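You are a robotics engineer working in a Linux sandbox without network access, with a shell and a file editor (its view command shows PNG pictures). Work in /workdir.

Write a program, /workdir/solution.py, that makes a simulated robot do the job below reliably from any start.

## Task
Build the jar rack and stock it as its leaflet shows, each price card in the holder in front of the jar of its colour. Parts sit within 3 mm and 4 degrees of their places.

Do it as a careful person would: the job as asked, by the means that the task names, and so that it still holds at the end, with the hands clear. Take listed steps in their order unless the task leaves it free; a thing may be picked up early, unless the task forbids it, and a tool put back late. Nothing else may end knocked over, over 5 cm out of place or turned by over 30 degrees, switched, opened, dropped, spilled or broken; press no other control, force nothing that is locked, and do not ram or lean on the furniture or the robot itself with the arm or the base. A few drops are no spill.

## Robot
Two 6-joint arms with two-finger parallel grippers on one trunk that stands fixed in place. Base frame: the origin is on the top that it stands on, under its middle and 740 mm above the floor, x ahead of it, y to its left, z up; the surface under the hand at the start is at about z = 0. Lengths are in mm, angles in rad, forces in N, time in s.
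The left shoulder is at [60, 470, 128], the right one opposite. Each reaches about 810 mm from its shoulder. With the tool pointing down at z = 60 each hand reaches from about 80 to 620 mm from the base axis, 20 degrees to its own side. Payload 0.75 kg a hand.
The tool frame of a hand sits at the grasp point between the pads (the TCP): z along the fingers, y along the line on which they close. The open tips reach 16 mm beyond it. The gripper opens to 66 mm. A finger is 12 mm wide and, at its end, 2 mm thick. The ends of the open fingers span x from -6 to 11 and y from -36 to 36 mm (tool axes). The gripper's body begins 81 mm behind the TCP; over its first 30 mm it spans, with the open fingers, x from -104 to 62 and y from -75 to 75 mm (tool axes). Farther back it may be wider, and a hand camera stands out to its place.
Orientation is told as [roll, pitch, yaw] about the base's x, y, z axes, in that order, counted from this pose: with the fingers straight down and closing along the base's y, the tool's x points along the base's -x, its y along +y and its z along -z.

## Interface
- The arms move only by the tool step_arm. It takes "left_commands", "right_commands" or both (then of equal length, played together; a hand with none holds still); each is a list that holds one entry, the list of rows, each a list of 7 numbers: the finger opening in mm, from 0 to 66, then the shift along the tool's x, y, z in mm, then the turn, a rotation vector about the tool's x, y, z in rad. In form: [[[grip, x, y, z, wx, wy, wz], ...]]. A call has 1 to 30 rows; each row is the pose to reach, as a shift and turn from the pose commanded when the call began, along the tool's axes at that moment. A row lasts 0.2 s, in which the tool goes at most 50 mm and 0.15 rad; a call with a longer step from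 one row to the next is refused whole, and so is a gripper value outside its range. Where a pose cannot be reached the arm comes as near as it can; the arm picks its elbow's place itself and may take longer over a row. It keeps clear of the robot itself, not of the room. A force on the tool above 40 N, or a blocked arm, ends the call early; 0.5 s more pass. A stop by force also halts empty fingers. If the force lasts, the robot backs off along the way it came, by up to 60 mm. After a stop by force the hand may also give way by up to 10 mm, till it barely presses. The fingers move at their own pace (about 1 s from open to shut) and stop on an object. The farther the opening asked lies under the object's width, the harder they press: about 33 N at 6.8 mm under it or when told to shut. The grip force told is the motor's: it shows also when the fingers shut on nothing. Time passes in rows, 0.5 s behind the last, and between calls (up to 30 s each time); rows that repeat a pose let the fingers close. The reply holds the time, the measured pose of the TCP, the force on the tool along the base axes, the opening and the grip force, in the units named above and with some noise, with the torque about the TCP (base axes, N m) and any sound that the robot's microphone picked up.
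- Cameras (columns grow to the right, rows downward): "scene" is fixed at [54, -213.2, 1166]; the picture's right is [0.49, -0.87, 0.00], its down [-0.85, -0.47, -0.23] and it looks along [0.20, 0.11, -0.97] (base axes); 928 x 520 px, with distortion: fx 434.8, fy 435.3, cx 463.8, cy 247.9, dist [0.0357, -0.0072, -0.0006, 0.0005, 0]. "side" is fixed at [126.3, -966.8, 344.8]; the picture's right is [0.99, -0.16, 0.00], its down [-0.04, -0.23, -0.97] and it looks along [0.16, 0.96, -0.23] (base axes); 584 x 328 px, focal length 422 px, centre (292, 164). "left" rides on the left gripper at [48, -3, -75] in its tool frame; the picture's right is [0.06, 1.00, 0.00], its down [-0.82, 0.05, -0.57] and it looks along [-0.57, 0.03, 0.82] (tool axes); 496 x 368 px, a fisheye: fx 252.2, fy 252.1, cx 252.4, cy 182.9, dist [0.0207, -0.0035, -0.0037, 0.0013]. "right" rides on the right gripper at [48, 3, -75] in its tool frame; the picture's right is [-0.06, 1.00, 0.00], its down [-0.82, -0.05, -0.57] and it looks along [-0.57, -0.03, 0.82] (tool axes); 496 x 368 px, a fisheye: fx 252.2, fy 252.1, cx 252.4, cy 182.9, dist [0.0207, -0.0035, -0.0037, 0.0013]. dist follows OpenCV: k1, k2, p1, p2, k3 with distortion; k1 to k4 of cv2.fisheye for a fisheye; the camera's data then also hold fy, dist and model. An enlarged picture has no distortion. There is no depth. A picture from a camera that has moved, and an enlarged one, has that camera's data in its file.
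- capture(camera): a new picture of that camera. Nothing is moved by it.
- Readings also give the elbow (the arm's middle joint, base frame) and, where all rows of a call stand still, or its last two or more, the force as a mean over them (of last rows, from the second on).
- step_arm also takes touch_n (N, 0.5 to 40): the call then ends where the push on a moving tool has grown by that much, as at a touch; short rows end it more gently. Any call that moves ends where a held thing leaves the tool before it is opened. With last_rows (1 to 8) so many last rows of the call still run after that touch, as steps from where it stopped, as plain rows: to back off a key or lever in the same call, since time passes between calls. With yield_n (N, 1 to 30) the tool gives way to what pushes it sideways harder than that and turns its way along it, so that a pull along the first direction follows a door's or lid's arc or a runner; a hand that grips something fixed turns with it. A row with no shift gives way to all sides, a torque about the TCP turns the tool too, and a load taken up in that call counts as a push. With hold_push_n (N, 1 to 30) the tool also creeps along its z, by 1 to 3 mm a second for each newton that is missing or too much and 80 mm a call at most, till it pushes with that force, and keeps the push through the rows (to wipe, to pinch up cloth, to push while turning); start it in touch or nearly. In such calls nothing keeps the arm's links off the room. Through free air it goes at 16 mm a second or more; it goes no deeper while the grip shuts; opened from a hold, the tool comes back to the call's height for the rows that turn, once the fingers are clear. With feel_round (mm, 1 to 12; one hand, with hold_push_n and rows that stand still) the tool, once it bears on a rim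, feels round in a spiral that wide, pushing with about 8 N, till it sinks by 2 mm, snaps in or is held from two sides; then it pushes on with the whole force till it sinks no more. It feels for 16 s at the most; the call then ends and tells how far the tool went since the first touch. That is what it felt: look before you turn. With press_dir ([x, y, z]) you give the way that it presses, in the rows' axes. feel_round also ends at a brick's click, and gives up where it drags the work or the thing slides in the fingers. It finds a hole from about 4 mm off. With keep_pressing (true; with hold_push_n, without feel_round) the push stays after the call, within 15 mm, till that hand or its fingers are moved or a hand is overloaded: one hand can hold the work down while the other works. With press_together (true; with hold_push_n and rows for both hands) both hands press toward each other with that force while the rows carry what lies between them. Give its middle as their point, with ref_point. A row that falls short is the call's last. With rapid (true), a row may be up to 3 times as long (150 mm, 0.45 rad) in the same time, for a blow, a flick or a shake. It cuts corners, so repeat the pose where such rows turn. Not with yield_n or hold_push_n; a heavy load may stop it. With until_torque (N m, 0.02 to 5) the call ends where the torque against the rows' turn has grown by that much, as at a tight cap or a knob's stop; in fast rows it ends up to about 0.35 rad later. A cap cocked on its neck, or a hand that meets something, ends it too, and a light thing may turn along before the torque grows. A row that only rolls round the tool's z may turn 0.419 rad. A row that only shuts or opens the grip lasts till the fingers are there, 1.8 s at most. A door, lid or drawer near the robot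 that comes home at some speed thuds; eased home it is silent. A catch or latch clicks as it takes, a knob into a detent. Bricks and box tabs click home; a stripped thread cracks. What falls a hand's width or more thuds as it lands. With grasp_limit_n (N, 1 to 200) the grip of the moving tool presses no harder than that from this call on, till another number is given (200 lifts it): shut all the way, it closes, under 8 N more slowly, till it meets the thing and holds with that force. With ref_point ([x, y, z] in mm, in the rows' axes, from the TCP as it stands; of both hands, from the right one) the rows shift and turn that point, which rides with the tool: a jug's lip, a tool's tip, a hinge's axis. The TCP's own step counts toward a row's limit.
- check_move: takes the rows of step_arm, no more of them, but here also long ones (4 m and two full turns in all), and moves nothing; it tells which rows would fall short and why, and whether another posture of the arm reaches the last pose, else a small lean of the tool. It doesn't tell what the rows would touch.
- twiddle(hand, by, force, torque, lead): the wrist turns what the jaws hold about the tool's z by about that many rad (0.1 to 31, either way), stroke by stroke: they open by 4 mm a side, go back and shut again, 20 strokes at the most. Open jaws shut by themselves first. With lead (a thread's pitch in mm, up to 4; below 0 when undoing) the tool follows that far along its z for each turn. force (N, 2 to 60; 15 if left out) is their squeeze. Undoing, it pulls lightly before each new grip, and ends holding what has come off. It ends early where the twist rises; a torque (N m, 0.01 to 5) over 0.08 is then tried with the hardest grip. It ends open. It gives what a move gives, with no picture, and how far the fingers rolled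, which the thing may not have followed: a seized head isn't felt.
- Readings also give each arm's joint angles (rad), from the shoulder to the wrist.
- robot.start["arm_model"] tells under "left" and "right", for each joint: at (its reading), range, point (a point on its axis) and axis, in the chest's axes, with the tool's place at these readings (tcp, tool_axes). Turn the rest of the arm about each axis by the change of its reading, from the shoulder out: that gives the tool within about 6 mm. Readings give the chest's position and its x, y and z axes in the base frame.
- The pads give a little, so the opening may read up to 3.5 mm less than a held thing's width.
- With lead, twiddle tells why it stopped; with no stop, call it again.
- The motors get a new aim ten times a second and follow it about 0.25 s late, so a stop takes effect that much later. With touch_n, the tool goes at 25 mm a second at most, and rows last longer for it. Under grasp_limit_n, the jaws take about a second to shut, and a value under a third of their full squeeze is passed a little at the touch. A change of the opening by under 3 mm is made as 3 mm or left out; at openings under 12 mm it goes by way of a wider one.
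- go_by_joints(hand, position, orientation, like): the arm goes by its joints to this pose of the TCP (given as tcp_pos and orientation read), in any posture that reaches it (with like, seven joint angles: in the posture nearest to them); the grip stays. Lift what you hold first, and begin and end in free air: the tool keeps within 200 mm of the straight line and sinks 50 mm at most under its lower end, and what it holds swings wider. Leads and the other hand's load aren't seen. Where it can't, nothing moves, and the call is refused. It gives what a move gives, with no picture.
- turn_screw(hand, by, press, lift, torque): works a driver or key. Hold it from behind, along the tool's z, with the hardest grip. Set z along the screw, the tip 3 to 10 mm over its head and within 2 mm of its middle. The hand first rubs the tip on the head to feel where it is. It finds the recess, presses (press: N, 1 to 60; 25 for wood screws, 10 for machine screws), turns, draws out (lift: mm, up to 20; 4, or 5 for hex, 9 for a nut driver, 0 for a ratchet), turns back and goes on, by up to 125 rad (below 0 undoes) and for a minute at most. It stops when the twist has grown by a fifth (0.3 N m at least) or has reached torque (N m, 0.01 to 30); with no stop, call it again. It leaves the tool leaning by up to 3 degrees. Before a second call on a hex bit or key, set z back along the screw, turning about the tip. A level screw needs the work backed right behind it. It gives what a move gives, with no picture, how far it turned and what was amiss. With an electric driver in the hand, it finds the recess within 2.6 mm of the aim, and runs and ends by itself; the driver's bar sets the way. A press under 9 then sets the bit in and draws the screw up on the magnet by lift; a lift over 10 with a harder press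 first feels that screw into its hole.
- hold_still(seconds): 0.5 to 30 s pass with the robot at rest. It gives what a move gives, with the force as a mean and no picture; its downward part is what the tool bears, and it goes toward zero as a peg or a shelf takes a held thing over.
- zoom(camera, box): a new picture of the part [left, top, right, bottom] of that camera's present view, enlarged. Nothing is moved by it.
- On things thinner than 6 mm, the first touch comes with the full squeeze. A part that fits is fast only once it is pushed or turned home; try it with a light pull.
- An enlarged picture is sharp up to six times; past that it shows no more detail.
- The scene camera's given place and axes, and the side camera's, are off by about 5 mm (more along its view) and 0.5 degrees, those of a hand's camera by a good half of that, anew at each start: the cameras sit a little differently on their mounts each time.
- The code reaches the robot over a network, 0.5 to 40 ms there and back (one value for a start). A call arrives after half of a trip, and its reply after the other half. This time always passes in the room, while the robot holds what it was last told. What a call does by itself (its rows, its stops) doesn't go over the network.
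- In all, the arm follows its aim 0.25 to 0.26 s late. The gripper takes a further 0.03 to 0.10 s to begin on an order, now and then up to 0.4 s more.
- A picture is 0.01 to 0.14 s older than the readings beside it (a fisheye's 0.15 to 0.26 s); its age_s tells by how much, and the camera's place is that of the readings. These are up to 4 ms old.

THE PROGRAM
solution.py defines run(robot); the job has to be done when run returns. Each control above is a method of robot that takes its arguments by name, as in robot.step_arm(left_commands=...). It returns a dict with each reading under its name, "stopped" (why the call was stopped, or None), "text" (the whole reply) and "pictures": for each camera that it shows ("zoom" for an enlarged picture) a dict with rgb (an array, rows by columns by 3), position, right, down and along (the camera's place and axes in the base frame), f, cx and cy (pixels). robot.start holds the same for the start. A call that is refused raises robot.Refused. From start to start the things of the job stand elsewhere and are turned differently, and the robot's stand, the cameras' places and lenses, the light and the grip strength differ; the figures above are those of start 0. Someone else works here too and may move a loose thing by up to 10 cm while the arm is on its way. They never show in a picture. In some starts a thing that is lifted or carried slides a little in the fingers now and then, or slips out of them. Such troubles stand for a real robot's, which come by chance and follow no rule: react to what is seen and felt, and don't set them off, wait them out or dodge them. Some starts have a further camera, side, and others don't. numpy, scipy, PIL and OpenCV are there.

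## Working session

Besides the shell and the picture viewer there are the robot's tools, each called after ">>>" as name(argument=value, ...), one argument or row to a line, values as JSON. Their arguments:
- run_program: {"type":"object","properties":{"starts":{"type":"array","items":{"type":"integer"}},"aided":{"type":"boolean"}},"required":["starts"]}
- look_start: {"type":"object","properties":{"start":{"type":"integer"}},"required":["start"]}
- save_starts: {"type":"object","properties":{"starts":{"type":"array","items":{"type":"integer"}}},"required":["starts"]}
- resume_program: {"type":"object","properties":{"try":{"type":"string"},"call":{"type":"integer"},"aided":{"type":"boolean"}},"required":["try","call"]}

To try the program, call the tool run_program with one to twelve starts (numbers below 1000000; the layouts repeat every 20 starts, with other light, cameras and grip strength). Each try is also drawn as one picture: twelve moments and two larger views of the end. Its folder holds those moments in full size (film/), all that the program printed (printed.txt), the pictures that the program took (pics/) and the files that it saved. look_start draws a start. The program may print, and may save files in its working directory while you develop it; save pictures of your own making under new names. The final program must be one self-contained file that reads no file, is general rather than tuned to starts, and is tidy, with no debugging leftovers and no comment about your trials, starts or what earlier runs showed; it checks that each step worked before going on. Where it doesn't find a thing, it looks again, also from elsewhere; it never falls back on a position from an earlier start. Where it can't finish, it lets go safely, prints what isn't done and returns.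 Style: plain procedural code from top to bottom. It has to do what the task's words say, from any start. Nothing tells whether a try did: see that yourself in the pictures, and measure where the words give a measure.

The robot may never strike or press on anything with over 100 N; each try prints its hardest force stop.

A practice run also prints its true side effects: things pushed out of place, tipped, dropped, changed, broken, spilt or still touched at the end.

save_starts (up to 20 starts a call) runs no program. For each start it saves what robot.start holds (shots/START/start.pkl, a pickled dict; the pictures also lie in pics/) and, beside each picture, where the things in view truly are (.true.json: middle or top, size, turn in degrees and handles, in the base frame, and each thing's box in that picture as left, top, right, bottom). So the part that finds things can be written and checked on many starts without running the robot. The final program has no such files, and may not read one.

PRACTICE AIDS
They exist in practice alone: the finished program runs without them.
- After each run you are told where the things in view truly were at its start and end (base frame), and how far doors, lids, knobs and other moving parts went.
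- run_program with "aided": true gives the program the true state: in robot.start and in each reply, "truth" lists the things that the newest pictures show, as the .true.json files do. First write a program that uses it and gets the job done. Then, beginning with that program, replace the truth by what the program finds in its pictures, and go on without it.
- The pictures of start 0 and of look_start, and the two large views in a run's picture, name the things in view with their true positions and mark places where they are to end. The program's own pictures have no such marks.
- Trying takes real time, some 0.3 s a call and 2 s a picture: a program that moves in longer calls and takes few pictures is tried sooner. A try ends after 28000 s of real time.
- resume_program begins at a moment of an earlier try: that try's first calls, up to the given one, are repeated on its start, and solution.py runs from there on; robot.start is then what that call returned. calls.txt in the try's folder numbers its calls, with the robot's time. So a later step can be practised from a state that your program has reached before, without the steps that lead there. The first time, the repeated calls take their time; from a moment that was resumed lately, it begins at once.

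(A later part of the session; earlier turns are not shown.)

```bash
cd /workdir; sed -n 262,300p src/b_see.py; cat src/d_move.py
```

```text
    dump(names)  # dev
    while names:
        covariance, latest = fit(view, names)
        shares.update(latest)
        amiss = [name for name in names if latest[name][1] > 0 and latest[name][0] < least]
        if sum(latest[name][1] * latest[name][0] for name in amiss) < 3:
            COVARIANCE[:] = covariance
            break
        STATE[:] = start
        names = [name for name in names if name not in amiss]
    trace(view, shares)  # dev
    return shares


# ---------------------------------------------------------------- finding things on the table

GRID = np.stack(np.meshgrid(np.arange(-40, 760, 3.), np.arange(-720, 680, 3.), [0.], indexing='ij'), -1)[:, :, 0]


def patches(view, without, materials, length, width, height, count=3):
    """The best places and turns (up to a half turn) of a rectangle of these materials at this height."""
    points = GRID + UP * height
    uv = project(view, points)
    rgb = cv2.remap(view['image'], np.float32(uv), None, cv2.INTER_LINEAR)
    known = (uv > 0).all(2) & (uv < view['size'] - 1).all(2) & ((GRID[..., 0] < 575) | (GRID[..., 1] > -70))
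    known &= GRID[..., 1] < (410 if materials[0] in COLOURS else 680)
    blocked = np.zeros(view['size'][::-1], np.uint8)
    feet = (np.array([shoulder(hand) * [1, 1, 0] for hand in SIDE]), np.full(2, 85.))
    for middle, radius in zip(*map(np.concatenate, zip(feet, *map(present_balls, SIDE)))):
        if (middle - view['T'][:3, 3]) @ view['T'][:3, 2] > radius + 10:
            size = (radius + 4) * view['f'] / norm(middle - view['T'][:3, 3])
            cv2.circle(blocked, project(view, middle).clip(-1e4, 1e4).astype(int).tolist(), int(size), 1, -1)
    for name in THINGS:
        if name not in without and (materials[0] in GREYS or kind(name) not in ('base', 'shelf')):
            corners = project(view, apply(where(name), SHAPES[name]['hull'])).clip(-1e4, 1e4)
            cv2.fillConvexPoly(blocked, cv2.convexHull(np.int32(corners + 0.5)), 1)
    known &= cv2.remap(blocked, np.float32(uv), None, cv2.INTER_NEAREST) == 0
    if materials[0] in GREYS:
        light = np.log(rgb.mean(2) + 5)


# ---------------------------------------------------------------- moving

FRICTION = np.array([2.8, 2, 6, 2.2, 2.2, 2.6]) / 1000


def note(reply):
    """Takes the readings from a reply. An arm that has moved has new play in its joints."""
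    for hand in SIDE:
        arm = ARMS.setdefault(hand, {})
        R = Rotation.from_euler('xyz', reply[hand + '_orientation']).as_matrix() @ HAND_DOWN
        read = pose(reply[hand + '_tcp_pos'], R)
        coarse, fine = np.delete(reply[hand + '_joint angles'], 2), unchain(hand, read)[0]
        q = fine if np.abs(fine - coarse).max() < 0.1 else coarse
        relax(hand + ' play', ARM_ERRORS['play'], np.exp(-np.abs(q - arm.get('q', q)).sum()))
        arm.update(q=q, read=read, gap=reply[hand + '_finger_gap'])
    return reply


def begin(start):
    THINGS.clear()
    reset('scene', [0.01] * 3 + [5, 5, 8])
    for hand, error in itertools.product(SIDE, ARM_ERRORS):
        reset(hand + ' ' + error, ARM_ERRORS[error])
    note(start)
    for camera in ('scene', *SIDE):
        picture = start['pictures'][camera]
        mounted_on = ARMS[camera]['read'] if camera in SIDE else np.eye(4)
        CAMERAS[camera] = dict(lens(picture), mount=inv(mounted_on) @ given_pose(picture))
        balance(camera, picture['rgb'])
    for arm in ARMS.values():
        arm.update(command=arm['read'], opening=min(arm['gap'], 66), anchored=False)


def straight(start, end, step):
    """Poses along the straight way, no farther apart than the step."""
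    shift, turned = (end - start)[:3, 3], turn_of(end @ inv(start))
    count = int(max(norm(shift), 330 * norm(turned)) / step) + 1
    return [pose(start[:3, 3] + t * shift, turn(t * turned) @ start[:3, :3]) for t in np.arange(1, count + 1) / count]


def send(robot, hand, poses, **options):
    """Plays poses of the hand, as the motors tell them."""
    arm = ARMS[hand]
    poses = np.concatenate([straight(a, b, 48) for a, b in zip([arm['command'], *poses], poses)])
    while len(poses):
        steps = inv(arm['command']) @ poses[:29]
        turns = turn_of(steps)
        count = np.argmax(np.r_[norm(turns, axis=1) > 2.6, True])
        rows = np.c_[np.full(len(steps), arm['opening']), steps[:, :3, 3], turns][:count].tolist()
        reply = note(robot.step_arm(**{hand + '_commands': [rows + rows[-1:]]}, **options))
        arm['command'], poses = poses[count - 1], poses[count:]
        trace_move(hand, reply, count)  # dev
        if reply['stopped'] or norm((arm['read'] - arm['command'])[:3, 3]) > 45:
            arm.update(command=arm['read'], anchored=False, trim=-lead(arm['q'], 0))
            raise Setback('the %s hand was stopped on its way' % hand)


def grip(robot, hand, opening, **options):
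    ARMS[hand]['opening'] = opening
    send(robot, hand, [ARMS[hand]['command']], **options)


def lead(q, sense):
    """How far the soft joints have to be aimed ahead: for the arm's weight, and for their friction."""
    elbow, forearm = UPPER_ARM * np.sin(q[1] + ELBOW_BEND), FOREARM * np.sin(q[1] + q[2])
    sag = np.array([0, 68 * elbow + 28 * forearm, 28 * forearm, 0, 0, 0]) / 1e6
    return (FRICTION + [0, 0.5 * abs(sag[1]), 0, 0, 0, 0]) * sense - sag


def steer(robot, hand, Q, learning):
    """Leads the joints through the rows of angles, and learns from what they leave over."""
    arm, aims, sense = ARMS[hand], [], 0
    for q, before in zip(Q, [arm['q'], *Q]):
        sense = np.clip(sense + (q - before) / 0.0012, -1, 1)
        arm['trim'] = arm['trim'] * np.exp(-np.abs(q - before).sum() / 1.5)
        aims.append(q + lead(q, sense) + arm['trim'])
    trace_steer(hand, Q, aims, sense)  # dev
    send(robot, hand, chain(hand, aims)[:, 5])
    trace_steer(hand, None, learning)  # dev
    arm['trim'] = arm['trim'] + learning * (Q[-1] - arm['q'])


def miss(hand, target):
    """How far the hand is off the target, in mm, counting its turn as well."""
    T = where(hand)
    return max(norm((T - target)[:3, 3] * [1, 1, 0.5]), 90 * norm(turn_of(target @ inv(T))))


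def glide(robot, hand, target, within=1.0, tries=1, step=8, learning=0.6):
    """Goes straight to the target, and again while the hand is not near enough."""
    for _ in range(tries):
        if miss(hand, target) > within:
            steer(robot, hand, solve(hand, straight(where(hand), target, step))[0], learning)


def go_by_joints(robot, hand, q):
    T = chain(hand, q)[0, 5]
    note(robot.go_by_joints(hand=hand, position=T[:3, 3].tolist(), like=np.insert(q, 2, 0).tolist(),
                            orientation=Rotation.from_matrix(T[:3, :3] @ HAND_DOWN).as_euler('xyz').tolist()))
    ARMS[hand].update(command=T, anchored=True, trim=np.zeros(6))


def travel(robot, hand, target):
    """Takes the hand through free air to the target."""
    Q, ok = solve(hand, target)
    path = find_path(hand, Q[0]) if ok[0] else None
    if path is None:
        raise Setback('no free way for the %s hand' % hand)
    rows = []
    for q0, q1 in zip(path, path[1:]):
        Q = between(q0, q1, 3)
        T = chain(hand, Q)[:, 5]
        length = np.r_[0, np.cumsum(np.maximum(norm(np.diff(T[:, :3, 3], axis=0), axis=1) / 30,
                                               norm(turn_of(inv(T[:-1]) @ T[1:]), axis=1) / 0.11))]
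        ease = np.linspace(0, 1, int(1.2 * length[-1]) + 3)[1:]
        ease -= 0.2 * np.sin(2 * np.pi * ease) / (2 * np.pi)
        rows += list(q0 + (q1 - q0) * np.interp(ease * length[-1], length, np.linspace(0, 1, len(Q)))[:, None])
    steer(robot, hand, rows, 0.6)


def parking(hand, heading=1.1):
    return flat(*shoulder(hand)[:2], 0, -SIDE[hand] * heading) @ pose((270, 0, 290), HAND_DOWN)


def park(robot, hand, heading=1.1):
    if miss(hand, parking(hand, heading)) > 40:
        travel(robot, hand, parking(hand, heading))
    if not ARMS[hand]['anchored']:
        go_by_joints(robot, hand, ARMS[hand]['q'])


def rise(robot):
    """Lifts both hands from where they start and swings them out of the scene camera's way."""
    for hand in SIDE:
        T = ARMS[hand]['read']
        inward = (shoulder(hand) - T[:3, 3]) * [1, 1, 0]
        send(robot, hand, straight(T, shifted(T, UP * max(0, 340 - T[2, 3]) + inward * max(0, 1 - 430 / norm(inward))), 25))
    for hand in SIDE:
        go_by_joints(robot, hand, unchain(hand, shifted(parking(hand), UP * 30))[0])
```

```bash
cd /workdir; cat src/e_look.py src/z_dev.py
```

```text
# ---------------------------------------------------------------- looking

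ON_TABLE = np.array([0.002, 0.002, 0.04, 6, 6, 0.2])
ON_TABLE_DRIFT = np.array([0, 0, 0.01, 1.5, 1.5, 0])
SEATED = {'panel': (0.002, 0.008, 0.002, 0.25, 0.25, 0.15), 'shelf': (0.004, 0.002, 0.004, 0.6, 0.6, 0.2),
          'sign': (0.03, 0.002, 0.004, 0.7, 0.6, 0.3), 'card': (0.06, 0.01, 0.01, 0.5, 0.4, 0.2),
          'jar': (0.01, 0.01, 0.01, 0.9, 0.9, 0.2)}
FOOTPRINT = {'base': (['dark'], 290, 170, 18), 'shelf': (['white'], 280, 58, 8),
             'panel stand': (['wood', 'orange'], 120, 165, 15), 'sign stand': (['wood'], 140, 44, 15),
             'card stand': (['wood', *SWEETS], 205, 67, 12)}
FOOTPRINT.update({colour + ' jar': ([colour], 36, 36, 58) for colour in SWEETS})
CONTENTS = {'panel stand': {'panel 1': flat(-35, 0, 10), 'panel 2': flat(35, 0, 10)}, 'sign stand': {'sign': flat(0, 0, 8)}}
CARD_PLACES = [flat(x, y, 8) @ nudge(np.array([-4 * DEG, 0, 0, 0, 0, 0])) for y in (-21, 21) for x in (-68, 0, 68)]


def family(name):
    return [name] + [member for child, thing in THINGS.items() if thing['parent'] == name for member in family(child)]


def carrier(name):
    """The thing on the table, or in a hand, that a thing rides on."""
    parent = THINGS[name]['parent']
    return carrier(parent) if parent in THINGS else name


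def unsettle(name, share=1.):
    """Allows for a thing, and all that it rests on, to have shifted a little."""
    parent = THINGS[name]['parent']
    if parent is None:
        loosen(name, share * ON_TABLE_DRIFT * [1, 1, kind(name) != 'jar', 1, 1, 1])
    elif parent not in SIDE:
        relax(name, THINGS[name]['sigma'], np.sqrt(1 - share ** 2 / 2))
        unsettle(parent, share)


def hull_of(*names):
    return np.vstack([apply(where(name), SHAPES[name]['hull']) for name in names])


def agreement(pictures, names):
    """The share of the things' edge points that the pictures have met, and their number."""
    share, count = np.array([shares.get(name, (0, 0)) for shares in pictures for name in names]).T
    return share @ count / (count.sum() + 1e-9), count.sum()


def try_poses(view, name, poses, sigma):
    """Fits a thing from each of the poses and keeps the one that meets the picture best."""
    before, results = (STATE.copy(), COVARIANCE.copy(), dict(THINGS)), []
    for T in poses:
        put(name, None, T, sigma)
        covariance, shares = fit(view, family(name))
        share, count = agreement([shares], family(name))
        results.append((share * count / (count + 3), STATE.copy(), covariance, dict(THINGS)))
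        STATE[:], COVARIANCE[:] = before[:2]
    best = max(results, key=lambda result: result[0])
    log('find', name, *[float(result[0]) for result in results])  # dev
    THINGS.clear()
    THINGS.update(best[3] if best[0] > 0.38 else before[2])
    if best[0] > 0.38:
        STATE[:], COVARIANCE[:] = best[1:3]
    return best[0] > 0.38


def find_in(robot, view, name):
    """Looks for a thing that stands upright on the table, first in the view and then enlarged."""
    footprint = FOOTPRINT.get(name) or FOOTPRINT[kind(name)]
    for _, x, y, yaw in patches(view, family(name), *footprint):
        poses = [flat(x, y, 0, yaw), flat(x, y, 0, yaw + np.pi)]
        if name in ('sign stand', 'card stand') or kind(name) == 'jar':
            poses = [max(poses, key=lambda T: T[:3, 1] @ T[:3, 3])]
        around = apply(np.array(poses), SHAPES[name]['hull']).reshape(-1, 3)
        close = snap(robot, view['camera'], np.vstack([around, around + UP * (190 if name == 'panel stand' else 20)]))
        if try_poses(close, name, poses, ON_TABLE * [1, 1, kind(name) != 'jar', 1, 1, 1]):
            return True
    return False


def survey(robot, names):
    """Finds things on the table with the scene camera, moving the arms aside as needed."""
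    missing = list(names)
    for heading in (1.1, 0.2, 1.9):
        for hand in SIDE:
            park(robot, hand, heading)
        view = snap(robot, 'scene')
        for name in list(missing):
            if name not in THINGS:
                put(name, None, flat(0, 0, -500), ON_TABLE)
                for part, local in CONTENTS.get(name, {}).items():
                    put(part, name, local, 1.5 * np.array(SEATED[kind(part)]))
            if find_in(robot, view, name):
                missing.remove(name)
        if not missing:
            break
    return missing


def unpin():
    """Lets the scene camera and all that it has found shift together, till the hands have looked."""
    for axis in (3, 4):
        k = [AT[name].start + axis for name in BLOCKS if name == 'scene' or name in THINGS and not THINGS[name]['parent']]
        COVARIANCE[np.ix_(k, k)] += 100


def viewpoints(hand, target, nearest, farthest, count=400, others=None):
    """Reachable and free joint angles from which the hand's camera faces the target."""
    T = spin(2, RANDOM.uniform(0, 2 * np.pi, count)) @ spin(1, RANDOM.uniform(-1.0, 0.6, count))
    T = T @ spin(0, RANDOM.normal(0, 0.3, count)) @ pose(R=HAND_DOWN)
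    sight = CAMERAS[hand]['mount'][:3, 3] + RANDOM.uniform(nearest, farthest, (count, 1)) * [-0.45, 0, 0.89]
    T = shifted(T, target - np.einsum('nij,nj->ni', T[:, :3, :3], sight))
    Q, ok = solve(hand, T)
    Q = Q[ok & (np.minimum(Q - LOW, HIGH - Q).min(1) > 0.08)][:120]
    if len(Q):
        Q = Q[clearance(hand, Q, 66, scenery(), other=others or present_balls(OTHER[hand]), floor=70) > 35]
    return Q


def calibrate(robot, hand):
    """Learns an arm's errors from pictures of the things, taken in widely different postures."""
    names = sorted(THINGS, key=lambda name: norm(where(name)[:3, 3] - shoulder(hand) - [250, SIDE[hand] * 200, 0]))
    targets = [where(name)[:3, 3] for name in ('base', 'sign stand', names[0], names[4]) if name in THINGS]
    Q = np.vstack([viewpoints(hand, target, 300, 420) for target in targets])
    Q = Q[links(hand, Q)[:, 5, 2, 3] > 210]
    chosen = [Q[norm(Q - np.median(Q, 0), axis=1).argmin()]]
    for _ in range(6):
        chosen.append(Q[cdist(Q * [1, 1, 1, 1, 1, 0.5], np.array(chosen) * [1, 1, 1, 1, 1, 0.5]).min(1).argmax()])
    grip(robot, hand, 66)
    for i, q in enumerate(chosen[:1] + sorted(chosen[1:], key=lambda q: q[5])):
        try:
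            travel(robot, hand, links(hand, q)[0, 5])
        except Setback:
            continue
        picture = robot.capture(camera=hand)['pictures'][hand]
        if i == 0:
            balance(hand, picture['rgb'])
        absorb(make_view(hand, picture))
    park(robot, hand)


def read_cards(robot):
    """Tells which card stands in which place of their stand, by a picture from the front."""
    stand = where('card stand')
    hand = min(SIDE, key=lambda hand: norm(stand[:3, 3] - shoulder(hand)))
    Q = viewpoints(hand, stand[:3, 3], 200, 300, 1500)
    sights = apply(inv(stand), (links(hand, Q)[:, 5] @ CAMERAS[hand]['mount'])[:, :3, 3])
    travel(robot, hand, links(hand, Q[norm(sights - [0, -170, 180], axis=1).argmin()])[0, 5])
    view = snap(robot, hand, np.vstack([hull_of('card stand'), hull_of('card stand') + UP * 30]))
    absorb(view, ['card stand'])
    face = np.array([(x, -0.8, z) for x in np.arange(-21, 22, 3) for z in (26, 29, 32)])
    uv = project(view, apply(where('card stand') @ np.array(CARD_PLACES), face))
    faces = chroma(cv2.remap(view['image'], np.float32(uv), None, cv2.INTER_LINEAR)).mean(1)
    match = np.cos(np.angle(faces / HUES[[MATERIALS.index(colour) for colour in SWEETS], None])) * np.abs(faces).clip(0, 0.12)
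    for i, place in enumerate(max(itertools.permutations(range(6)), key=lambda order: match[range(6), order].sum())):
        log('card', SWEETS[i], place, match[i, place] / 0.12)  # dev
        put(SWEETS[i] + ' card', 'card stand', CARD_PLACES[place], SEATED['card'])
    absorb(view, family('card stand'))


def spread_rows(name, reference):
    """How the corners of a thing move with the filter's state, seen from the reference."""
    (T, J), (frame, reference_J) = locate(name), locate(reference)
    low, high = SHAPES[name]['bounds']
    corners = apply(T, np.array(list(itertools.product(*zip(low, high * [1, 1, 0.3 if THINGS[name]['parent'] in SIDE else 1])))))
    return np.vstack([np.c_[np.cross(corner, frame[:3, :3].T), frame[:3, :3].T] for corner in corners]) @ (J - reference_J)


def doubt(rows, covariance):
    return np.sqrt(np.einsum('ij,jk,ik->i', rows, covariance, rows, optimize=True).reshape(-1, 3).mean(0)) * [1, 1, 0.6]


def best_viewpoint(hand, name, reference, others):
    """The joint angles from which a picture would tell most about a thing's place on the reference."""
    arm, rows, L = ARMS[hand], spread_rows(name, reference), root(COVARIANCE)
    names = list({name, *(family(reference) if reference in THINGS else ())})
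    target, present, results = hull_of(name).mean(0), dict(arm), []
    for q in [arm['q'], *viewpoints(hand, target, 170, 480, 800, others)[:24]]:
        arm.update(q=q, gap=66)
        T, J = locate_camera(hand)
        view = dict(CAMERAS[hand], T=T)
        view.update({key: 2 * view[key] for key in ('f', 'fy', 'cx', 'cy', 'size')})
        edges = outline(view, names, 10)
        G = edge_rows(edges, names, J, L)
        information = G.T * (0.6 * edge_weights(edges) * edges['telling']) @ G + np.eye(G.shape[1])
        left = norm(doubt(rows @ L, inv(information)[:len(L), :len(L)]))
        results.append((left * (1 if results else 0.8), len(results), q))
    arm.update(present)
    return min(results)[2]


def look_at(robot, camera, name, around=25):
    """Takes a picture of a thing and its surroundings, if the camera can see enough of it."""
    view = dict(CAMERAS[camera], T=locate_camera(camera)[0])
    view.update({key: 4 * view[key] for key in ('f', 'fy', 'cx', 'cy', 'size')})
    points = outline(view, [name], 4)['point']
    if len(points) < 4:
        return {}
    corners = around * np.array(list(itertools.product((-1, 1), (-1, 1), (-1.5, 0.3))))
    return absorb(snap(robot, camera, (points[:, None] + corners).reshape(-1, 3), 4))


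def inspect(robot, name, reference, within, helper=None, others=None):
    """Looks at a thing until its place on the reference is known well enough, if need be from
    a new viewpoint of the helping hand. Returns what each picture has met."""
    seen = [look_at(robot, camera, name) for camera in (*SIDE, 'scene')]
    for _ in range(2 if helper else 0):
        if doubt(spread_rows(name, reference), COVARIANCE).max() < within:
            break
        q = best_viewpoint(helper, name, reference, others)
        if norm(q - ARMS[helper]['q']) < 1e-6:
            break
        try:
            travel(robot, helper, links(helper, q)[0, 5])
        except Setback:
            continue
        if ARMS[helper]['opening'] < 66:
            grip(robot, helper, 66)
        seen += [look_at(robot, camera, name) for camera in (helper, 'scene')]
    log('inspect', name, np.round(agreement(seen, [name]), 1).tolist(), doubt(spread_rows(name, reference), COVARIANCE))  # dev
    return seen


# ---- dev only
import time, pickle, os, traceback
np.set_printoptions(linewidth=200, suppress=True, precision=1)
DEV = dict(t0=time.time(), n=0, calls=0, file=None, pics=True, steer=[], truth=[])


def log(*a):
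    text = '%4d %4.0f ' % (DEV['calls'], time.time() - DEV['t0']) + ' '.join('%.2f' % x if isinstance(x, float) else str(x) for x in a)
    print(text, file=DEV['file'], flush=True)


def trace(view, shares):
    DEV['n'] += 1
    DEV['last'] = view
    log('   pic', DEV['n'], view['camera'], 'f%.0f' % view['f'], ' '.join('%s %.2f/%.0f' % (k.replace('stand', 'st').replace(' ', ''), *v) for k, v in shares.items() if v[1] > 3))
    if DEV['pics']:
        im = view['image'][:, :, ::-1]
        im = np.ascontiguousarray(np.clip(im * (240 / max(120, np.percentile(im, 99.5))), 0, 255).astype('uint8'))
        if 'edges' in view:
            for u, m in zip(view['edges']['uv'], view['met']):
                cv2.circle(im, np.round(u).astype(int).tolist(), 1, (0, 255, 0) if m > 0.3 else (0, 0, 255), -1)
        cv2.imwrite('v%03d.jpg' % DEV['n'], im)


def dump(names):
    pickle.dump((STATE, np.float32(COVARIANCE), THINGS, ARMS, CAMERAS, names, DEV['calls']), open('s%03d.pkl' % (DEV['n'] + 1), 'wb'))


def trace_steer(hand, Q, aims, sense=None):
    if Q is not None:
        DEV['steer'].append([hand, ARMS[hand]['q'], np.array(Q)[-2:], np.array(aims)[-1], sense, held_by(hand), DEV['calls']])
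    else:
        DEV['steer'][-1] += [ARMS[hand]['q'], aims]


def trace_move(hand, reply, count):
    head = reply['text'].split('time_s')[0].strip()
    extra = [l for l in reply['text'].split('\n') if not l.startswith(('left_', 'right_', 'time_s', 'chest')) and 'joints allow' not in l and 'stops so far' not in l]
    if reply['stopped'] or extra:
        log('   move', hand, count, reply['stopped'], extra)


class Counted:
    def __init__(self, robot):
        self.robot, self.start, self.Refused = robot, robot.start, robot.Refused

    def __getattr__(self, key):
        def call(**kw):
            DEV['calls'] += 1
            t0 = time.time()
            reply = getattr(self.robot, key)(**kw)
            if reply.get('truth') and (not DEV['truth'] or DEV['truth'][-1][2] != reply['truth']):
                DEV['truth'].append((DEV['calls'], DEV['n'] + 1, reply['truth']))
            DEV['real'] = DEV.get('real', 0) + time.time() - t0
            return reply
        return call


def checkpoint(robot, step):
    reply = note(robot.hold_still(seconds=0.5))
    pickle.dump((STATE, COVARIANCE, THINGS, ARMS, CAMERAS, DEV['calls'], DEV['n'], step), open('ck%04d.pkl' % DEV['calls'], 'wb'))
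    log('CHECKPOINT')
    DEV['steps'] = DEV.get('steps', 0) + 1
    if DEV['steps'] > STEPS_MAX:
        raise RuntimeError('enough')


def resume(robot):
    if not RESUME:
        return False
    a, b, c, d, e, DEV['calls'], DEV['n'], DEV['step'] = pickle.loads(RESUME)
    STATE[:], COVARIANCE[:] = a, b
    THINGS.update(c), ARMS.update(d), CAMERAS.update(e)
    return True


STEPS_MAX = 99
RESUME = None
real_run = run


def run(robot):
    DEV['file'] = open('log.txt', 'w')
    try:
        real_run(Counted(robot))
    except Exception:
        log(traceback.format_exc())
        print(traceback.format_exc().strip().split('\n')[-1])
    pickle.dump((STATE, COVARIANCE, THINGS, ARMS, CAMERAS), open('end.pkl', 'wb'))
    pickle.dump(DEV['steer'], open('steer.pkl', 'wb'))
    pickle.dump(DEV['truth'], open('truth.pkl', 'wb'))
    log('END', 'robot %.0f s, cpu %.0f s' % (DEV.get('real', 0), time.process_time()))
```

```bash
cd /workdir; cat src/f_job.py; cat dev/sm.sh dev/lg.sh dev/ed.py dev/build.py
```

```text
# ---------------------------------------------------------------- taking and seating

GRIPPED = np.array([0.004, 0.03, 0.004, 1.5, 0.3, 1.5])
SLIDING = np.array([0.005, 0.07, 0.005, 2.5, 0.1, 2.5])


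def sweep(hand, poses):
    """The balls of an arm at each of the poses, as one set."""
    middles, radii = arm_balls(links(hand, solve(hand, poses)[0]), ARMS[hand]['gap'], load_of(hand))
    return middles.reshape(-1, 3), np.tile(np.maximum(radii, 7), len(middles))


def make_way(robot, hand, poses):
    """Parks the other hand if it is near where this one has to go."""
    other, (middles, radii) = OTHER[hand], sweep(hand, poses)
    if not held_by(other) and apart(middles[None], radii, *present_balls(other))[0] < 30:
        park(robot, other)


def approach(robot, hand, poses):
    make_way(robot, hand, poses)
    try:
        travel(robot, hand, poses[0])
    except Setback:
        if held_by(OTHER[hand]):
            raise
        park(robot, OTHER[hand])
        travel(robot, hand, poses[0])


def clamp(hand, name):
    """Makes a part ride on the hand, lined up with the pads that have shut on it."""
    local = inv(where(hand)) @ where(name)
    if kind(name) == 'jar':
        across = np.cross(local[:3, 2], np.cross([0, 1, 0], local[:3, 2]))
    else:
        across = local[:3, np.abs(local[1, :3]).argmax()]
    local = nudge(np.r_[np.cross(across * np.sign(across[1]), [0, 1, 0]), 0, 0, 0]) @ local
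    local[1, 3] = 0
    put(name, hand, local, GRIPPED * ([8, 1, 1, 1, 1, 1] if kind(name) in STANDS_ALONE else 1))


def stance(name):
    """Where a part is to be gripped: as it stands, but upright for a card that leans in its holder."""
    thing = THINGS[name]
    return where(thing['parent']) @ thing['local'] if thing['parent'] in ROWS and kind(name) == 'card' else where(name)


def close_on(robot, hand, name, hold):
    """Brings the open hand round a part, checking twice that it is still there, and shuts it."""
    grip(robot, hand, OPENING[kind(name)])
    approach(robot, hand, stance(name) @ hold @ np.array([BACK_OFF, np.eye(4)]))
    for back, share in ((45, 1), (22, 0.3)):
        glide(robot, hand, stance(name) @ hold @ pose((0, 0, -back)), 2, 2)
        unsettle(name, share)
        share, count = agreement(inspect(robot, name, hand, 1.0), [name])
        if share < 0.4 and count > 3:
            raise Setback('the %s is not where it was' % name)
    glide(robot, hand, stance(name) @ hold @ pose((0, 0, -5)), 1.5, 2, 5)
    glide(robot, hand, stance(name) @ hold, 0.7 if kind(name) == 'card' else 1.0, 3, 3)
    log('at grip', name, turn_of(inv(where(name) @ hold) @ where(hand)) / DEG, (inv(where(name) @ hold) @ where(hand))[:3, 3])  # dev
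    grip(robot, hand, 0)
    log('gap %.1f' % ARMS[hand]['gap'])  # dev
    if not -4 < ARMS[hand]['gap'] - WIDTH[kind(name)] < 2.5:
        gap = ARMS[hand]['gap']
        let_go(robot, hand, OPENING[kind(name)])
        raise Setback('the fingers shut to %.0f mm on the %s' % (gap, name))
    clamp(hand, name)


def let_go(robot, hand, opening):
    grip(robot, hand, opening)
    start = where(hand)
    for back in (20, 45):
        glide(robot, hand, start @ pose((0, 0, -back)), step=6)


def check_load(hand, name):
    if ARMS[hand]['gap'] < WIDTH[kind(name)] - 4:
        raise Setback('the %s has slipped out of the fingers' % name)


def lift(robot, hand, name):
    start = where(hand)
    for height in (20, LIFT[kind(name)]):
        glide(robot, hand, shifted(start, UP * height), step=3 + height / 8)
    check_load(hand, name)


def release(robot, hand, name, parent, local):
    k = kind(name)
    put(name, parent, local, SEATED[k] if parent else ON_TABLE * [1, 1, k != 'jar', 0.5, 0.5, 1])
    let_go(robot, hand, OPENING[k])


def pass_on(robot, giver, name, seat):
    """Passes a part from hand to hand in the air."""
    given, taker = inv(where(name)) @ where(giver), OTHER[giver]
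    total, _, taken, T = plan_pass(name, giver, given[None], np.zeros(1), seat)
    if not np.isfinite(total):
        raise Setback('no way to pass the %s to the other hand' % name)
    approach(robot, giver, (T @ given)[None])
    loosen(name, SLIDING)
    inspect(robot, name, giver, 0.8, taker)
    close_on(robot, taker, name, taken)
    let_go(robot, giver, OPENING[kind(name)])
    check_load(taker, name)


def lower(robot, hand, name, seat):
    """Lowers a hovering part into its seat. Where it bears on a rim, it is lifted and tried a
    little to the side. Returns whether it has gone home."""
    goal, k, aside = seat @ inv(where(name)) @ where(hand), kind(name), np.zeros(3)

    def height():
        return (where(hand) - goal)[2, 3]

    for rim, aim in zip(RIMS[k], [below + 2 for below in RIMS[k][1:]] + [LAST_AIM[k]]):
        for attempt in range(6):
            if attempt:
                angle = attempt * (2.4 if k in ('panel', 'card', 'jar') else np.pi)
                aside = seat[:3, :3] @ [np.cos(angle), np.sin(angle), 0] * (0.7 + 0.25 * attempt)
                glide(robot, hand, shifted(where(hand), UP * (rim + 5 - height())), step=4, learning=0)
            glide(robot, hand, shifted(goal, aside + UP * (rim + 3)), 0.6, 5 if rim == RIMS[k][0] else 2, 4)
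            log('  hover %.1f' % height(), (inv(seat) @ where(name))[:2, 3])  # dev
            before = np.inf
            while max(aim, 0) + 1.2 < height() < before - 2:
                before = height()
                glide(robot, hand, shifted(goal, aside + UP * max(aim, before - 9)), step=3, learning=0)
                log('  sink %.1f' % height(), (inv(seat) @ where(name))[:2, 3])  # dev
            if height() < rim - 2.8:
                break
        if height() > max(aim, 0) + (3 if aim == LAST_AIM[k] else 5):
            return False
    steer(robot, hand, [ARMS[hand]['q']], 0)
    return True


def set_down(robot, hand, name, parent, local):
    """Carries a held part to a place on the base or the table, lowers it there and lets go."""

    def hand_stations():
        return stations(name, where(parent) @ local) @ inv(where(name)) @ where(hand)

    approach(robot, hand, hand_stations())
    check_load(hand, name)
    loosen(name, SLIDING)
    for station in (0, 1):
        glide(robot, hand, hand_stations()[station], 2, 2, 6)
        if parent:
            unsettle(parent, 1 if station == 0 else 0.2)
        way = hand_stations()
        seen = inspect(robot, name, parent, (1.2, 0.5)[station], OTHER[hand], sweep(hand, np.r_[way, way[2:] @ BACK_OFF]))
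        if agreement(seen, [name])[0] < 0.35:
            raise Setback('the %s is not where it should be in the hand' % name)
        if parent and agreement(seen, family(parent))[0] < 0.35:
            raise Setback('the %s is not where it was' % parent)
    home = lower(robot, hand, name, where(parent) @ local)
    if parent:
        unsettle(parent)
    if not home:
        glide(robot, hand, hand_stations()[0], 3, 2, 5)
        raise Setback('the %s does not go into its place' % name)
    release(robot, hand, name, parent, local)


def misfit(robot, name):
    """Measures how far a part is off its seat: its middle in mm, and its turn in degrees."""
    support, k = SEATS[name][0], kind(name)
    put(name, support, THINGS[name]['local'], np.add(SEATED[k], (0.015, 0.015, 0, 0.2, 0.2, 2)))
    helper = min(SIDE, key=lambda hand: norm((where(hand) - where(name))[:3, 3]))
    share, count = agreement(inspect(robot, name, support, 0.5 if k == 'card' else 0.9, helper), [name])
    log('seated', name, share, count, STATE[AT[name]][:3] / DEG, STATE[AT[name]][3:])  # dev
    if share < 0.4:
        raise Setback('the %s is not to be seen in its place' % name)
    error = nudge(STATE[AT[name]])
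    middle = THINGS[name]['local'][:3, :3] @ SHAPES[name]['bounds'].mean(0)
    return norm(apply(error, middle[None]) - middle), norm(turn_of(error)) / DEG


def deliver(robot, name):
    """Brings a part from wherever it is to its seat, till it is seen to sit there."""
    support, local = SEATS[name]
    for _ in range(7):
        seat, hand = where(support) @ local, THINGS[name]['parent']
        if hand == support:
            off, turned = misfit(robot, name)
            if off < 2.5 and turned < 3:
                put(name, support, THINGS[name]['local'], SEATED[kind(name)])
                return
        if hand not in SIDE:
            leans = hand == support and kind(name) == 'card' and off < 2.5
            cost, hand, hold = plan_take(name, stance(name), seat)
            log('plan', name, cost, hand, hold if hold is None else hold[:3, 3])  # dev
            if not np.isfinite(cost):
                raise Setback('the %s is out of reach' % name)
            close_on(robot, hand, name, hold)
            if leans:
                release(robot, hand, name, support, local)
                continue
            lift(robot, hand, name)
        hold = inv(where(name)) @ where(hand)
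        cost, turned = seat_cost(hand, name, seat, hold[None], -2)
        if np.isfinite(cost[0]):
            set_down(robot, hand, name, support, inv(where(support)) @ turned[0])
            continue
        spot = plan_rest(name, hand, hold, seat) if kind(name) in STANDS_ALONE else None
        if spot is not None:
            set_down(robot, hand, name, None, spot)
        else:
            pass_on(robot, hand, name, seat)
    raise Setback('the %s does not come to sit in its place' % name)


def is_there(robot, name):
    """Whether the scene camera finds nothing against the place where a thing is held to stand."""
    unsettle(name)
    share, count = agreement([look_at(robot, 'scene', name)], family(name))
    return share > 0.35 or count < 8


def review(robot, names=()):
    """Checks with the scene camera that the things on the table are in their places, and finds
    again those that have been moved."""
    shares = absorb(snap(robot, 'scene'))
    on_table = [name for name in THINGS if THINGS[name]['parent'] is None]
    seen = {name: agreement([shares], family(name)) for name in on_table}
    moved = [name for name in on_table if (name in names or seen[name][0] < 0.3 < 0.15 * seen[name][1]) and not is_there(robot, name)]
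    if moved:
        log('moved', moved)  # dev
        for name in survey(robot, moved):
            print('The %s is not to be seen.' % name)


def recover(robot, name):
    """Brings the hands clear after a setback, and looks where things are now."""
    for hand in SIDE:
        if held_by(hand):
            loosen(held_by(hand), 2 * SLIDING)
    if THINGS[name]['parent'] not in SIDE:
        for hand in SIDE:
            park(robot, hand)
    review(robot, [carrier(name), 'base'])


def run(robot):
    if not resume(robot):  # dev
        begin(robot.start)
        rise(robot)
        log('missing', survey(robot, ['base', 'panel stand', 'card stand', 'sign stand', 'shelf 1', 'shelf 2'] + list(FOOTPRINT)[5:]))
        unpin()
        for hand in SIDE:
            calibrate(robot, hand)
        read_cards(robot)
    for step, name in enumerate(list(SEATS) + [colour + ' card' for colour in SWEETS]):
        if step < DEV.get('step', 0): continue  # dev
        checkpoint(robot, step)  # dev
        if step < len(SEATS):
            review(robot)
        for attempt in range(4):
            try:
                if attempt:
                    recover(robot, name)
                deliver(robot, name)
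                break
            except Setback as setback:
                log('SETBACK', setback, traceback.extract_tb(setback.__traceback__)[-2].name)  # dev
                print('Setback: %s.' % setback)
        else:
            raise Setback('gave up')
    for hand in SIDE:
        park(robot, hand)
#!/bin/bash
# one line per part
awk -v a=${2:-0} -v b=${3:-99999} '$1+0>=a && $1+0<=b' /workdir/runs/$1/log.txt | grep -v "move.*stops so far\| pic \|inspect\|at grip\| find \| card [a-z]* [0-9] " | awk '{c=$1; $1=""; $2=""; s=$0;
 if ($3=="CHECKPOINT") {printf "\n%s:", c} else if ($3=="hover") {printf " h"} else if ($3=="sink") {printf "%s,", $4} else if ($3=="gap") {printf " g%s",$4} else {printf " |%s", substr(s,1,90)} }' | sed 's/  */ /g; s/\[ /[/g; s/ \]/]/g; s/seated [a-z]* [a-z0-9]* */S /g'; echo
#!/bin/bash
awk -v a=${2:-0} -v b=${3:-99999} '$1+0>=a && $1+0<=b' /workdir/runs/$1/log.txt | grep -v "move.*stops so far\| pic \|CHECK" | cut -c1-130 | awk '{ $2=""; printf "%s |", $0; if ($0 ~ /seated|SETB/) print "" }' | sed 's/  */ /g; s/inspect [a-z]* [a-z0-9]* */i/g'; echo
import glob
def rep(a,b,n=1):
    fs=[f for f in glob.glob('/workdir/src/*.py') if a in open(f).read()]
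    assert len(fs)==1,(len(fs),a[:80])
    s=open(fs[0]).read(); assert n==0 or s.count(a)==n,(s.count(a),a[:80])
    open(fs[0],'w').write(s.replace(a,b))
def fun(name,new):
    """replace a top-level function"""
    import re
    for f in glob.glob('/workdir/src/[a-y]_*.py'):
        s=open(f).read(); m=re.search(r'^def %s\(.*?(?=^\S|\Z)'%name,s.replace('\n\n\n','\n\n\n'),re.S|re.M) if ('\ndef %s('%name) in s else None
        if m:
            i=s.index('\ndef %s('%name)+1; j=s.find('\n\n\n',i); j=len(s)-1 if j<0 else j
            open(f,'w').write(s[:i]+new.strip('\n')+s[j:] if new else s[:i-2]+s[j+1:]); return
    raise KeyError(name)
import sys,glob
s=''.join(open(f).read() for f in sorted(glob.glob('/workdir/src/[a-z]_*.py')))
import os
s=s.replace('STEPS_MAX = 99','STEPS_MAX = '+os.environ.get('N','99'))
if len(sys.argv)>1:
    import base64,zlib
    s=s.replace('RESUME = None','import base64, zlib\nRESUME = zlib.decompress(base64.b64decode(%r))'%base64.b64encode(zlib.compress(open(sys.argv[1],'rb').read())))
open('/workdir/solution.py','w').write(s)
```

```bash
cd /workdir; cat dev/rp.py dev/th.py dev/common.py dev/probe.py; cat dev/feas.py | head -60; nproc; free -g | head -2; df -h /workdir | tail -1; du -sh runs
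```

```text
from common import *
def log(*a): print(*a)
def trace(*a): pass
def dump(*a): pass
def load_pic(run,i):
    f=glob.glob(f'/workdir/runs/{run}/pics/%03d_*.png'%i)[0]; p=json.load(open(f[:-3]+'json')) if os.path.exists(f[:-3]+'json') else {}
    return p,cv2.imread(f)[:,:,::-1]
def load_state(f):
    a=pickle.load(open('/workdir/runs/'+f,'rb')); STATE[:],COVARIANCE[:]=a[:2]
    for d,s in zip((THINGS,ARMS,CAMERAS),a[2:5]): d.clear(); d.update(s)
    return a
def overlay(view,z=1,crop=False):
    im=view['image'][:,:,::-1]; im=np.ascontiguousarray(np.clip(im*(240/max(120,np.percentile(im,99.5))),0,255).astype('uint8'))
    im=cv2.resize(im,None,fx=z,fy=z,interpolation=cv2.INTER_CUBIC)
    if 'edges' in view:
        U=(view['edges']['uv']+.5)*z-.5
        for u,m in zip(U,view['met']): cv2.circle(im,np.round(u).astype(int).tolist(),1,(0,255,0) if m>0.3 else (0,0,255),-1)
        if crop and len(U):
            a=(U.min(0)-25).clip(0).astype(int); b=(U.max(0)+25).astype(int); im=im[a[1]:b[1],a[0]:b[0]]
    return im
import sys,pickle
run,key=sys.argv[1:3]; a,b=(map(int,sys.argv[3:5]) if len(sys.argv)>3 else (0,9999))
last=None; out=[]
for c,n,tr in pickle.load(open('/workdir/runs/%s/truth.pkl'%run,'rb')):
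    v=[([int(u) for u in x['centre']],int(x['yaw']),x['tilt']) for x in tr if key in x['name']]
    if v and v!=last and a<=c<=b: out.append('%d:%s'%(c,str(v)[1:-1].replace(' ','')))
    last=v or last
print(' '.join(out))
import sys,time,glob,json,pickle,os
sys.path.insert(0,'/workdir/dev')
from mont import mont
for f in sorted(glob.glob('/workdir/src/[a-z]_*.py')): exec(compile(open(f).read(),f,'exec'))
np.set_printoptions(linewidth=200,suppress=True,precision=2)
_s=open('/workdir/dev/feas.py').read(); exec(_s[_s.index('def truth'):_s.index('if __name__')])
import sys,glob,base64,zlib,pickle
# usage: probe.py state.pkl body.py  -> solution.py
s=''.join(open(f).read() for f in sorted(glob.glob('/workdir/src/[a-z]_*.py')))
a=pickle.load(open(sys.argv[1],'rb'))[:5]
s+='\nimport base64,zlib\nPST=pickle.loads(zlib.decompress(base64.b64decode(%r)))\n'%base64.b64encode(zlib.compress(pickle.dumps(a)))
s+='''
def real_run(robot):
    STATE[:], COVARIANCE[:] = PST[:2]
    THINGS.update(PST[2]), ARMS.update(PST[3]), CAMERAS.update(PST[4])
    note(robot.start)
'''+''.join('    '+l for l in open(sys.argv[2]))
open('/workdir/solution.py','w').write(s)
import sys,time,glob,json
exec(open('/workdir/src/a_core.py').read()+open('/workdir/src/c_plan.py').read())
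np.set_printoptions(linewidth=200,suppress=True,precision=1)
def truth(start):
    T={}
    for f in sorted(glob.glob(f'/workdir/shots/{start}/pics/*.true.json')):
        for t in json.load(open(f))['things']: T[(t['name'],tuple(t['centre']))]=t
    out={}
    for t in T.values():
        n=t['name']; w=n.split()
        k='base' if 'base' in n else 'panel' if 'panel' in n else 'shelf' if 'shelf' in n else 'sign' if 'sign' in n else w[0]+(' jar' if 'jar' in n else ' card')
        if k in('panel','shelf'): k+=' 2' if k+' 1' in out else ' 1'
        out[k]=flat(*t['centre'][:2],t['foot_top_z'][0],t['yaw']*DEG)
    mid=lambda a,b:pose((out[a][:3,3]+out[b][:3,3])/2*[1,1,0],out[a][:3,:3])
    out['panel stand']=mid('panel 1','panel 2'); out['sign stand']=mid('sign','sign'); out['card stand']=mid('pink card','purple card')
    out['blue card']=out['card stand']@flat(-68,21,8)
    return out
if __name__=='__main__':
  print({k:len(v[0]) for k,v in GRIPS.items()},{k:len(S['hull']) for k,S in SHAPES.items()})
  for s in range(20):
    THINGS.clear(); t0=time.time()
    for n,T in truth(s).items(): put(n,None,T,[1]*6)
    line=''; used=set()
    for step in SEATS:
        for names,local in step:
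            seat=where('base')@local; res=[]
            for n in names:
                if n in used: continue
                G,c=GRIPS[kind(n)]
                tk={h:take_cost(h,n,where(n),G) if n in THINGS else np.zeros(len(G)) for h in SIDE}; st={h:seat_cost(h,n,seat,G)[0] for h in SIDE}
                res.append((min((c+tk[h]+st[h]).min() for h in SIDE),min((c+tk[h]).min()+(c+st[OTHER[h]]).min() for h in SIDE),min((c+tk[h]).min() for h in SIDE),n))
            d,ho,tk,n=min(res)
            used.add(n); put(n,'base',local,[1]*6)
            line+=' %s%s'%(kind(n)[:2],'%.0f'%d if d<8 else '[%.0f/%.0f/%.0f]'%(d,ho,tk))
    print(s,line,'%.0fs'%(time.time()-t0),flush=True)
2
               total        used        free      shared  buff/cache   available
Mem:               3           0           3           0           0           3
/dev/vda        252G  3.1G   79G   4% /
1.6G	runs
```

```bash
cd /workdir; dev/sm.sh 023_start2 | tail -4; grep -n "plan yellow jar" runs/023_start2/log.txt | head; ls runs/023_start2 | grep -v "^[sv][0-9]" | head -40; ls runs/023_start2/pics | tail -3
```

```text
534: | plan pink jar 0.56 right [0. 0. 56.] g39.6 h2.0,0.2, | S 0.83 69.20 [1.1 0.2 0.] [0.5 -0.1 0.5]
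565: | plan blue jar 0.92 right [0. 0. 56.] g39.6 h2.1,0.7, | S 0.82 66.40 [1.1 0.2 -0.] [0.8 -0.5 -0.1]
599: | plan red jar 0.78 right [0.5 -0.8 55.9] g39.6 h1.2,-0.4, | S 0.87 68.00 [2.1 0.4 0.] [-0.3 1.3 -0.]
633: | plan yellow jar 1.37 right [0. 0. 56.] g39.6 | SETBACK the yellow jar is not where it should be in the hand deliver | SETBACK the yellow jar is not where it should be in the hand deliver | SETBACK the yellow jar is not where it should be in the hand deliver | SETBACK the yellow jar is not where it should be in the hand deliver | Traceback (most recent call last): | line 1660, in run | | | line 1571, in run | up') | up | | END robot 999 s, cpu 48 s
452: 634  981 plan yellow jar 1.37 right [ 0.  0. 56.]
calls.txt
ck0057.pkl
ck0096.pkl
ck0133.pkl
ck0175.pkl
ck0216.pkl
ck0260.pkl
ck0302.pkl
ck0339.pkl
ck0393.pkl
ck0425.pkl
ck0463.pkl
ck0504.pkl
ck0534.pkl
ck0565.pkl
ck0599.pkl
ck0633.pkl
end.pkl
film
film.png
log.txt
pics
printed.txt
solution.py
steer.pkl
truth.pkl
714_zoom.png
716_zoom.json
716_zoom.png
```

```bash
cd /workdir; sed -n 452,490p runs/023_start2/log.txt | cut -c1-170; python3 dev/th.py 023_start2 "yellow" 630 720 | cut -c1-900; ls runs/023_start2/pics | sed -n '/^6[3-7].*png/p' | tr '\n' ' '
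```

```text
 634  981 plan yellow jar 1.37 right [ 0.  0. 56.]
 638  991    pic 226 right f403 base 0.92/27 yellowjar 0.90/43
 639  992    pic 227 scene f3572 panel2 0.90/26 sign 0.91/228 shelf2 0.78/25 purplejar 0.69/26 pinkjar 0.90/12 yellowjar 0.82/10 greenjar 0.81/14
 639  992 inspect yellow jar [0.9, 53.0] [0.6 0.3 0.5]
 641  993    pic 228 right f324 base 0.91/45 yellowjar 0.82/40
 642  994    pic 229 scene f3576 panel2 0.90/26 sign 0.90/227 shelf2 0.81/24 purplejar 0.71/26 pinkjar 0.93/10 yellowjar 0.85/9 greenjar 0.70/14
 642  994 inspect yellow jar [0.8, 48.6] [0.6 0.2 0.4]
 645  997 at grip yellow jar [-0.2 -0.1  0. ] [ 0.  -0.1  0.2]
 646  998 gap 39.6
 651 1011    pic 230 left f1246 base 0.84/11 panel2 0.91/21 cardst 0.77/5 shelf1 0.78/83 shelf2 0.84/61 pinkjar 0.73/11 redjar 0.91/22 yellowjar 0.00/8 pinkcard 0.66/8 re
 652 1012    pic 231 right f268 signst 0.87/33 shelf1 0.70/59 shelf2 0.53/37 pinkjar 0.80/31 redjar 0.67/7 yellowjar 0.06/23 purplecard 0.45/21 pinkcard 0.62/27 bluecard 
 654 1016    pic 232 left f1073 base 0.78/26 panel2 0.82/22 cardst 0.94/5 signst 0.63/9 sign 0.60/17 shelf1 0.69/32 shelf2 0.67/70 purplejar 0.90/7 pinkjar 0.89/14 redjar
 654 1016 inspect yellow jar [0.2, 42.8] [1.9 3.4 1.2]
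 654 1016 SETBACK the yellow jar is not where it should be in the hand deliver
 655 1018    pic 233 scene f595 base 0.52/76 panelst 0.74/57 panel1 0.37/5 panel2 0.28/9 cardst 0.43/36 signst 0.73/24 sign 0.69/26 shelf1 0.67/80 shelf2 0.62/39 greencar
 656 1019    pic 234 scene f3057 base 0.67/288 panel1 0.85/50 panel2 0.65/29 signst 0.86/98 sign 0.75/25 shelf1 0.78/275 shelf2 0.77/125 bluejar 0.85/15 redjar 0.76/21 pu
 658 1022    pic 235 left f1085 base 0.62/27 panel2 0.85/25 cardst 0.83/4 signst 0.88/7 sign 0.67/15 shelf1 0.85/32 shelf2 0.62/67 purplejar 0.78/7 pinkjar 0.93/14 redjar
 659 1023    pic 236 right f302 panel1 0.47/5 signst 0.86/30 shelf1 0.72/51 shelf2 0.55/55 pinkjar 0.74/33 redjar 0.75/20 yellowjar 0.04/25 purplecard 0.57/22 pinkcard 0.
 659 1023 inspect yellow jar [0.0, 38.8] [3.3 9.9 4. ]
 659 1023 SETBACK the yellow jar is not where it should be in the hand deliver
 660 1025    pic 237 scene f595 base 0.53/76 panelst 0.78/57 panel1 0.36/5 panel2 0.23/9 cardst 0.44/36 signst 0.75/24 sign 0.58/26 shelf1 0.67/68 shelf2 0.57/39 redcard 
 661 1026    pic 238 scene f3070 base 0.63/290 panel1 0.85/50 panel2 0.68/30 signst 0.86/97 sign 0.75/25 shelf1 0.76/259 shelf2 0.76/125 bluejar 0.83/17 redjar 0.68/18 pu
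 663 1029    pic 239 left f1079 base 0.47/35 panel2 0.83/26 cardst 0.82/6 signst 0.81/7 sign 0.53/19 shelf1 0.86/25 shelf2 0.63/69 purplejar 0.88/7 pinkjar 0.93/15 redjar
 664 1030    pic 240 right f301 panel1 0.65/5 signst 0.92/33 shelf1 0.76/60 shelf2 0.66/51 pinkjar 0.74/30 redjar 0.71/14 yellowjar 0.03/26 purplecard 0.57/22 pinkcard 0.
 664 1030 inspect yellow jar [0.0, 39.8] [ 4.  13.6  5.6]
 664 1030 SETBACK the yellow jar is not where it should be in the hand deliver
 665 1032    pic 241 scene f595 base 0.54/76 panelst 0.76/57 panel1 0.36/5 panel2 0.23/9 cardst 0.40/36 signst 0.74/24 sign 0.61/26 shelf1 0.66/71 shelf2 0.59/39 redcard 
 666 1033    pic 242 scene f3067 base 0.64/288 panel1 0.85/50 panel2 0.66/30 signst 0.87/97 sign 0.79/25 shelf1 0.77/262 shelf2 0.77/125 bluejar 0.88/16 redjar 0.76/21 pu
 668 1036    pic 243 left f1086 base 0.70/23 panel2 0.87/25 cardst 0.86/3 signst 0.85/5 sign 0.62/18 shelf1 0.82/27 shelf2 0.61/69 purplejar 0.90/8 pinkjar 0.92/14 redjar
 669 1037    pic 244 right f313 panel1 0.65/5 signst 0.89/28 shelf1 0.69/53 shelf2 0.55/59 pinkjar 0.81/32 redjar 0.76/22 yellowjar 0.19/35 purplecard 0.59/21 pinkcard 0.
 671 1043    pic 245 left f1343 base 0.13/5 panel2 0.88/8 signst 0.81/40 shelf1 0.54/61 shelf2 0.49/22 redjar 0.92/14 yellowjar 0.00/14 pinkcard 0.54/23 redcard 0.84/32 y
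 671 1043 inspect yellow jar [0.2, 64.0] [2.6 4.2 1.9]
 671 1043 SETBACK the yellow jar is not where it should be in the hand deliver
 671 1043 Traceback (most recent call last):
  File "solution.py", line 1660, in run
    real_run(Counted(robot))
    ~~~~~~~~^^^^^^^^^^^^^^^^
  File "solution.py", line 1571, in run
    raise Setback('gave up')
646:([198,-249,30],-125,0),([272,42,73],157,0) 647:([198,-250,30],-130,0),([272,42,73],157,0) 648:([198,-249,90],-130,0),([272,42,73],157,0) 649:([370,15,271],-108,30),([272,42,73],157,0) 650:([262,15,131],-107,2),([272,42,73],157,0) 652:([262,14,131],-107,2),([272,42,73],157,0) 653:([261,14,130],-107,2),([272,42,73],157,0) 657:([260,7,132],-107,6),([272,42,73],157,0) 659:([260,7,131],-107,6),([272,42,73],157,0) 660:([260,8,132],-107,6),([272,42,73],157,0) 662:([260,10,135],-107,5),([272,42,73],157,0) 667:([259,8,132],-107,6),([272,42,73],157,0)
630_zoom.png 631_zoom.png 641_zoom.png 642_zoom.png 644_scene.png 648_zoom.png 649_zoom.png 651_zoom.png 652_zoom.png 660_zoom.png 661_zoom.png 663_zoom.png 664_zoom.png 675_zoom.png 676_zoom.png 677_zoom.png 679_scene.png 
```

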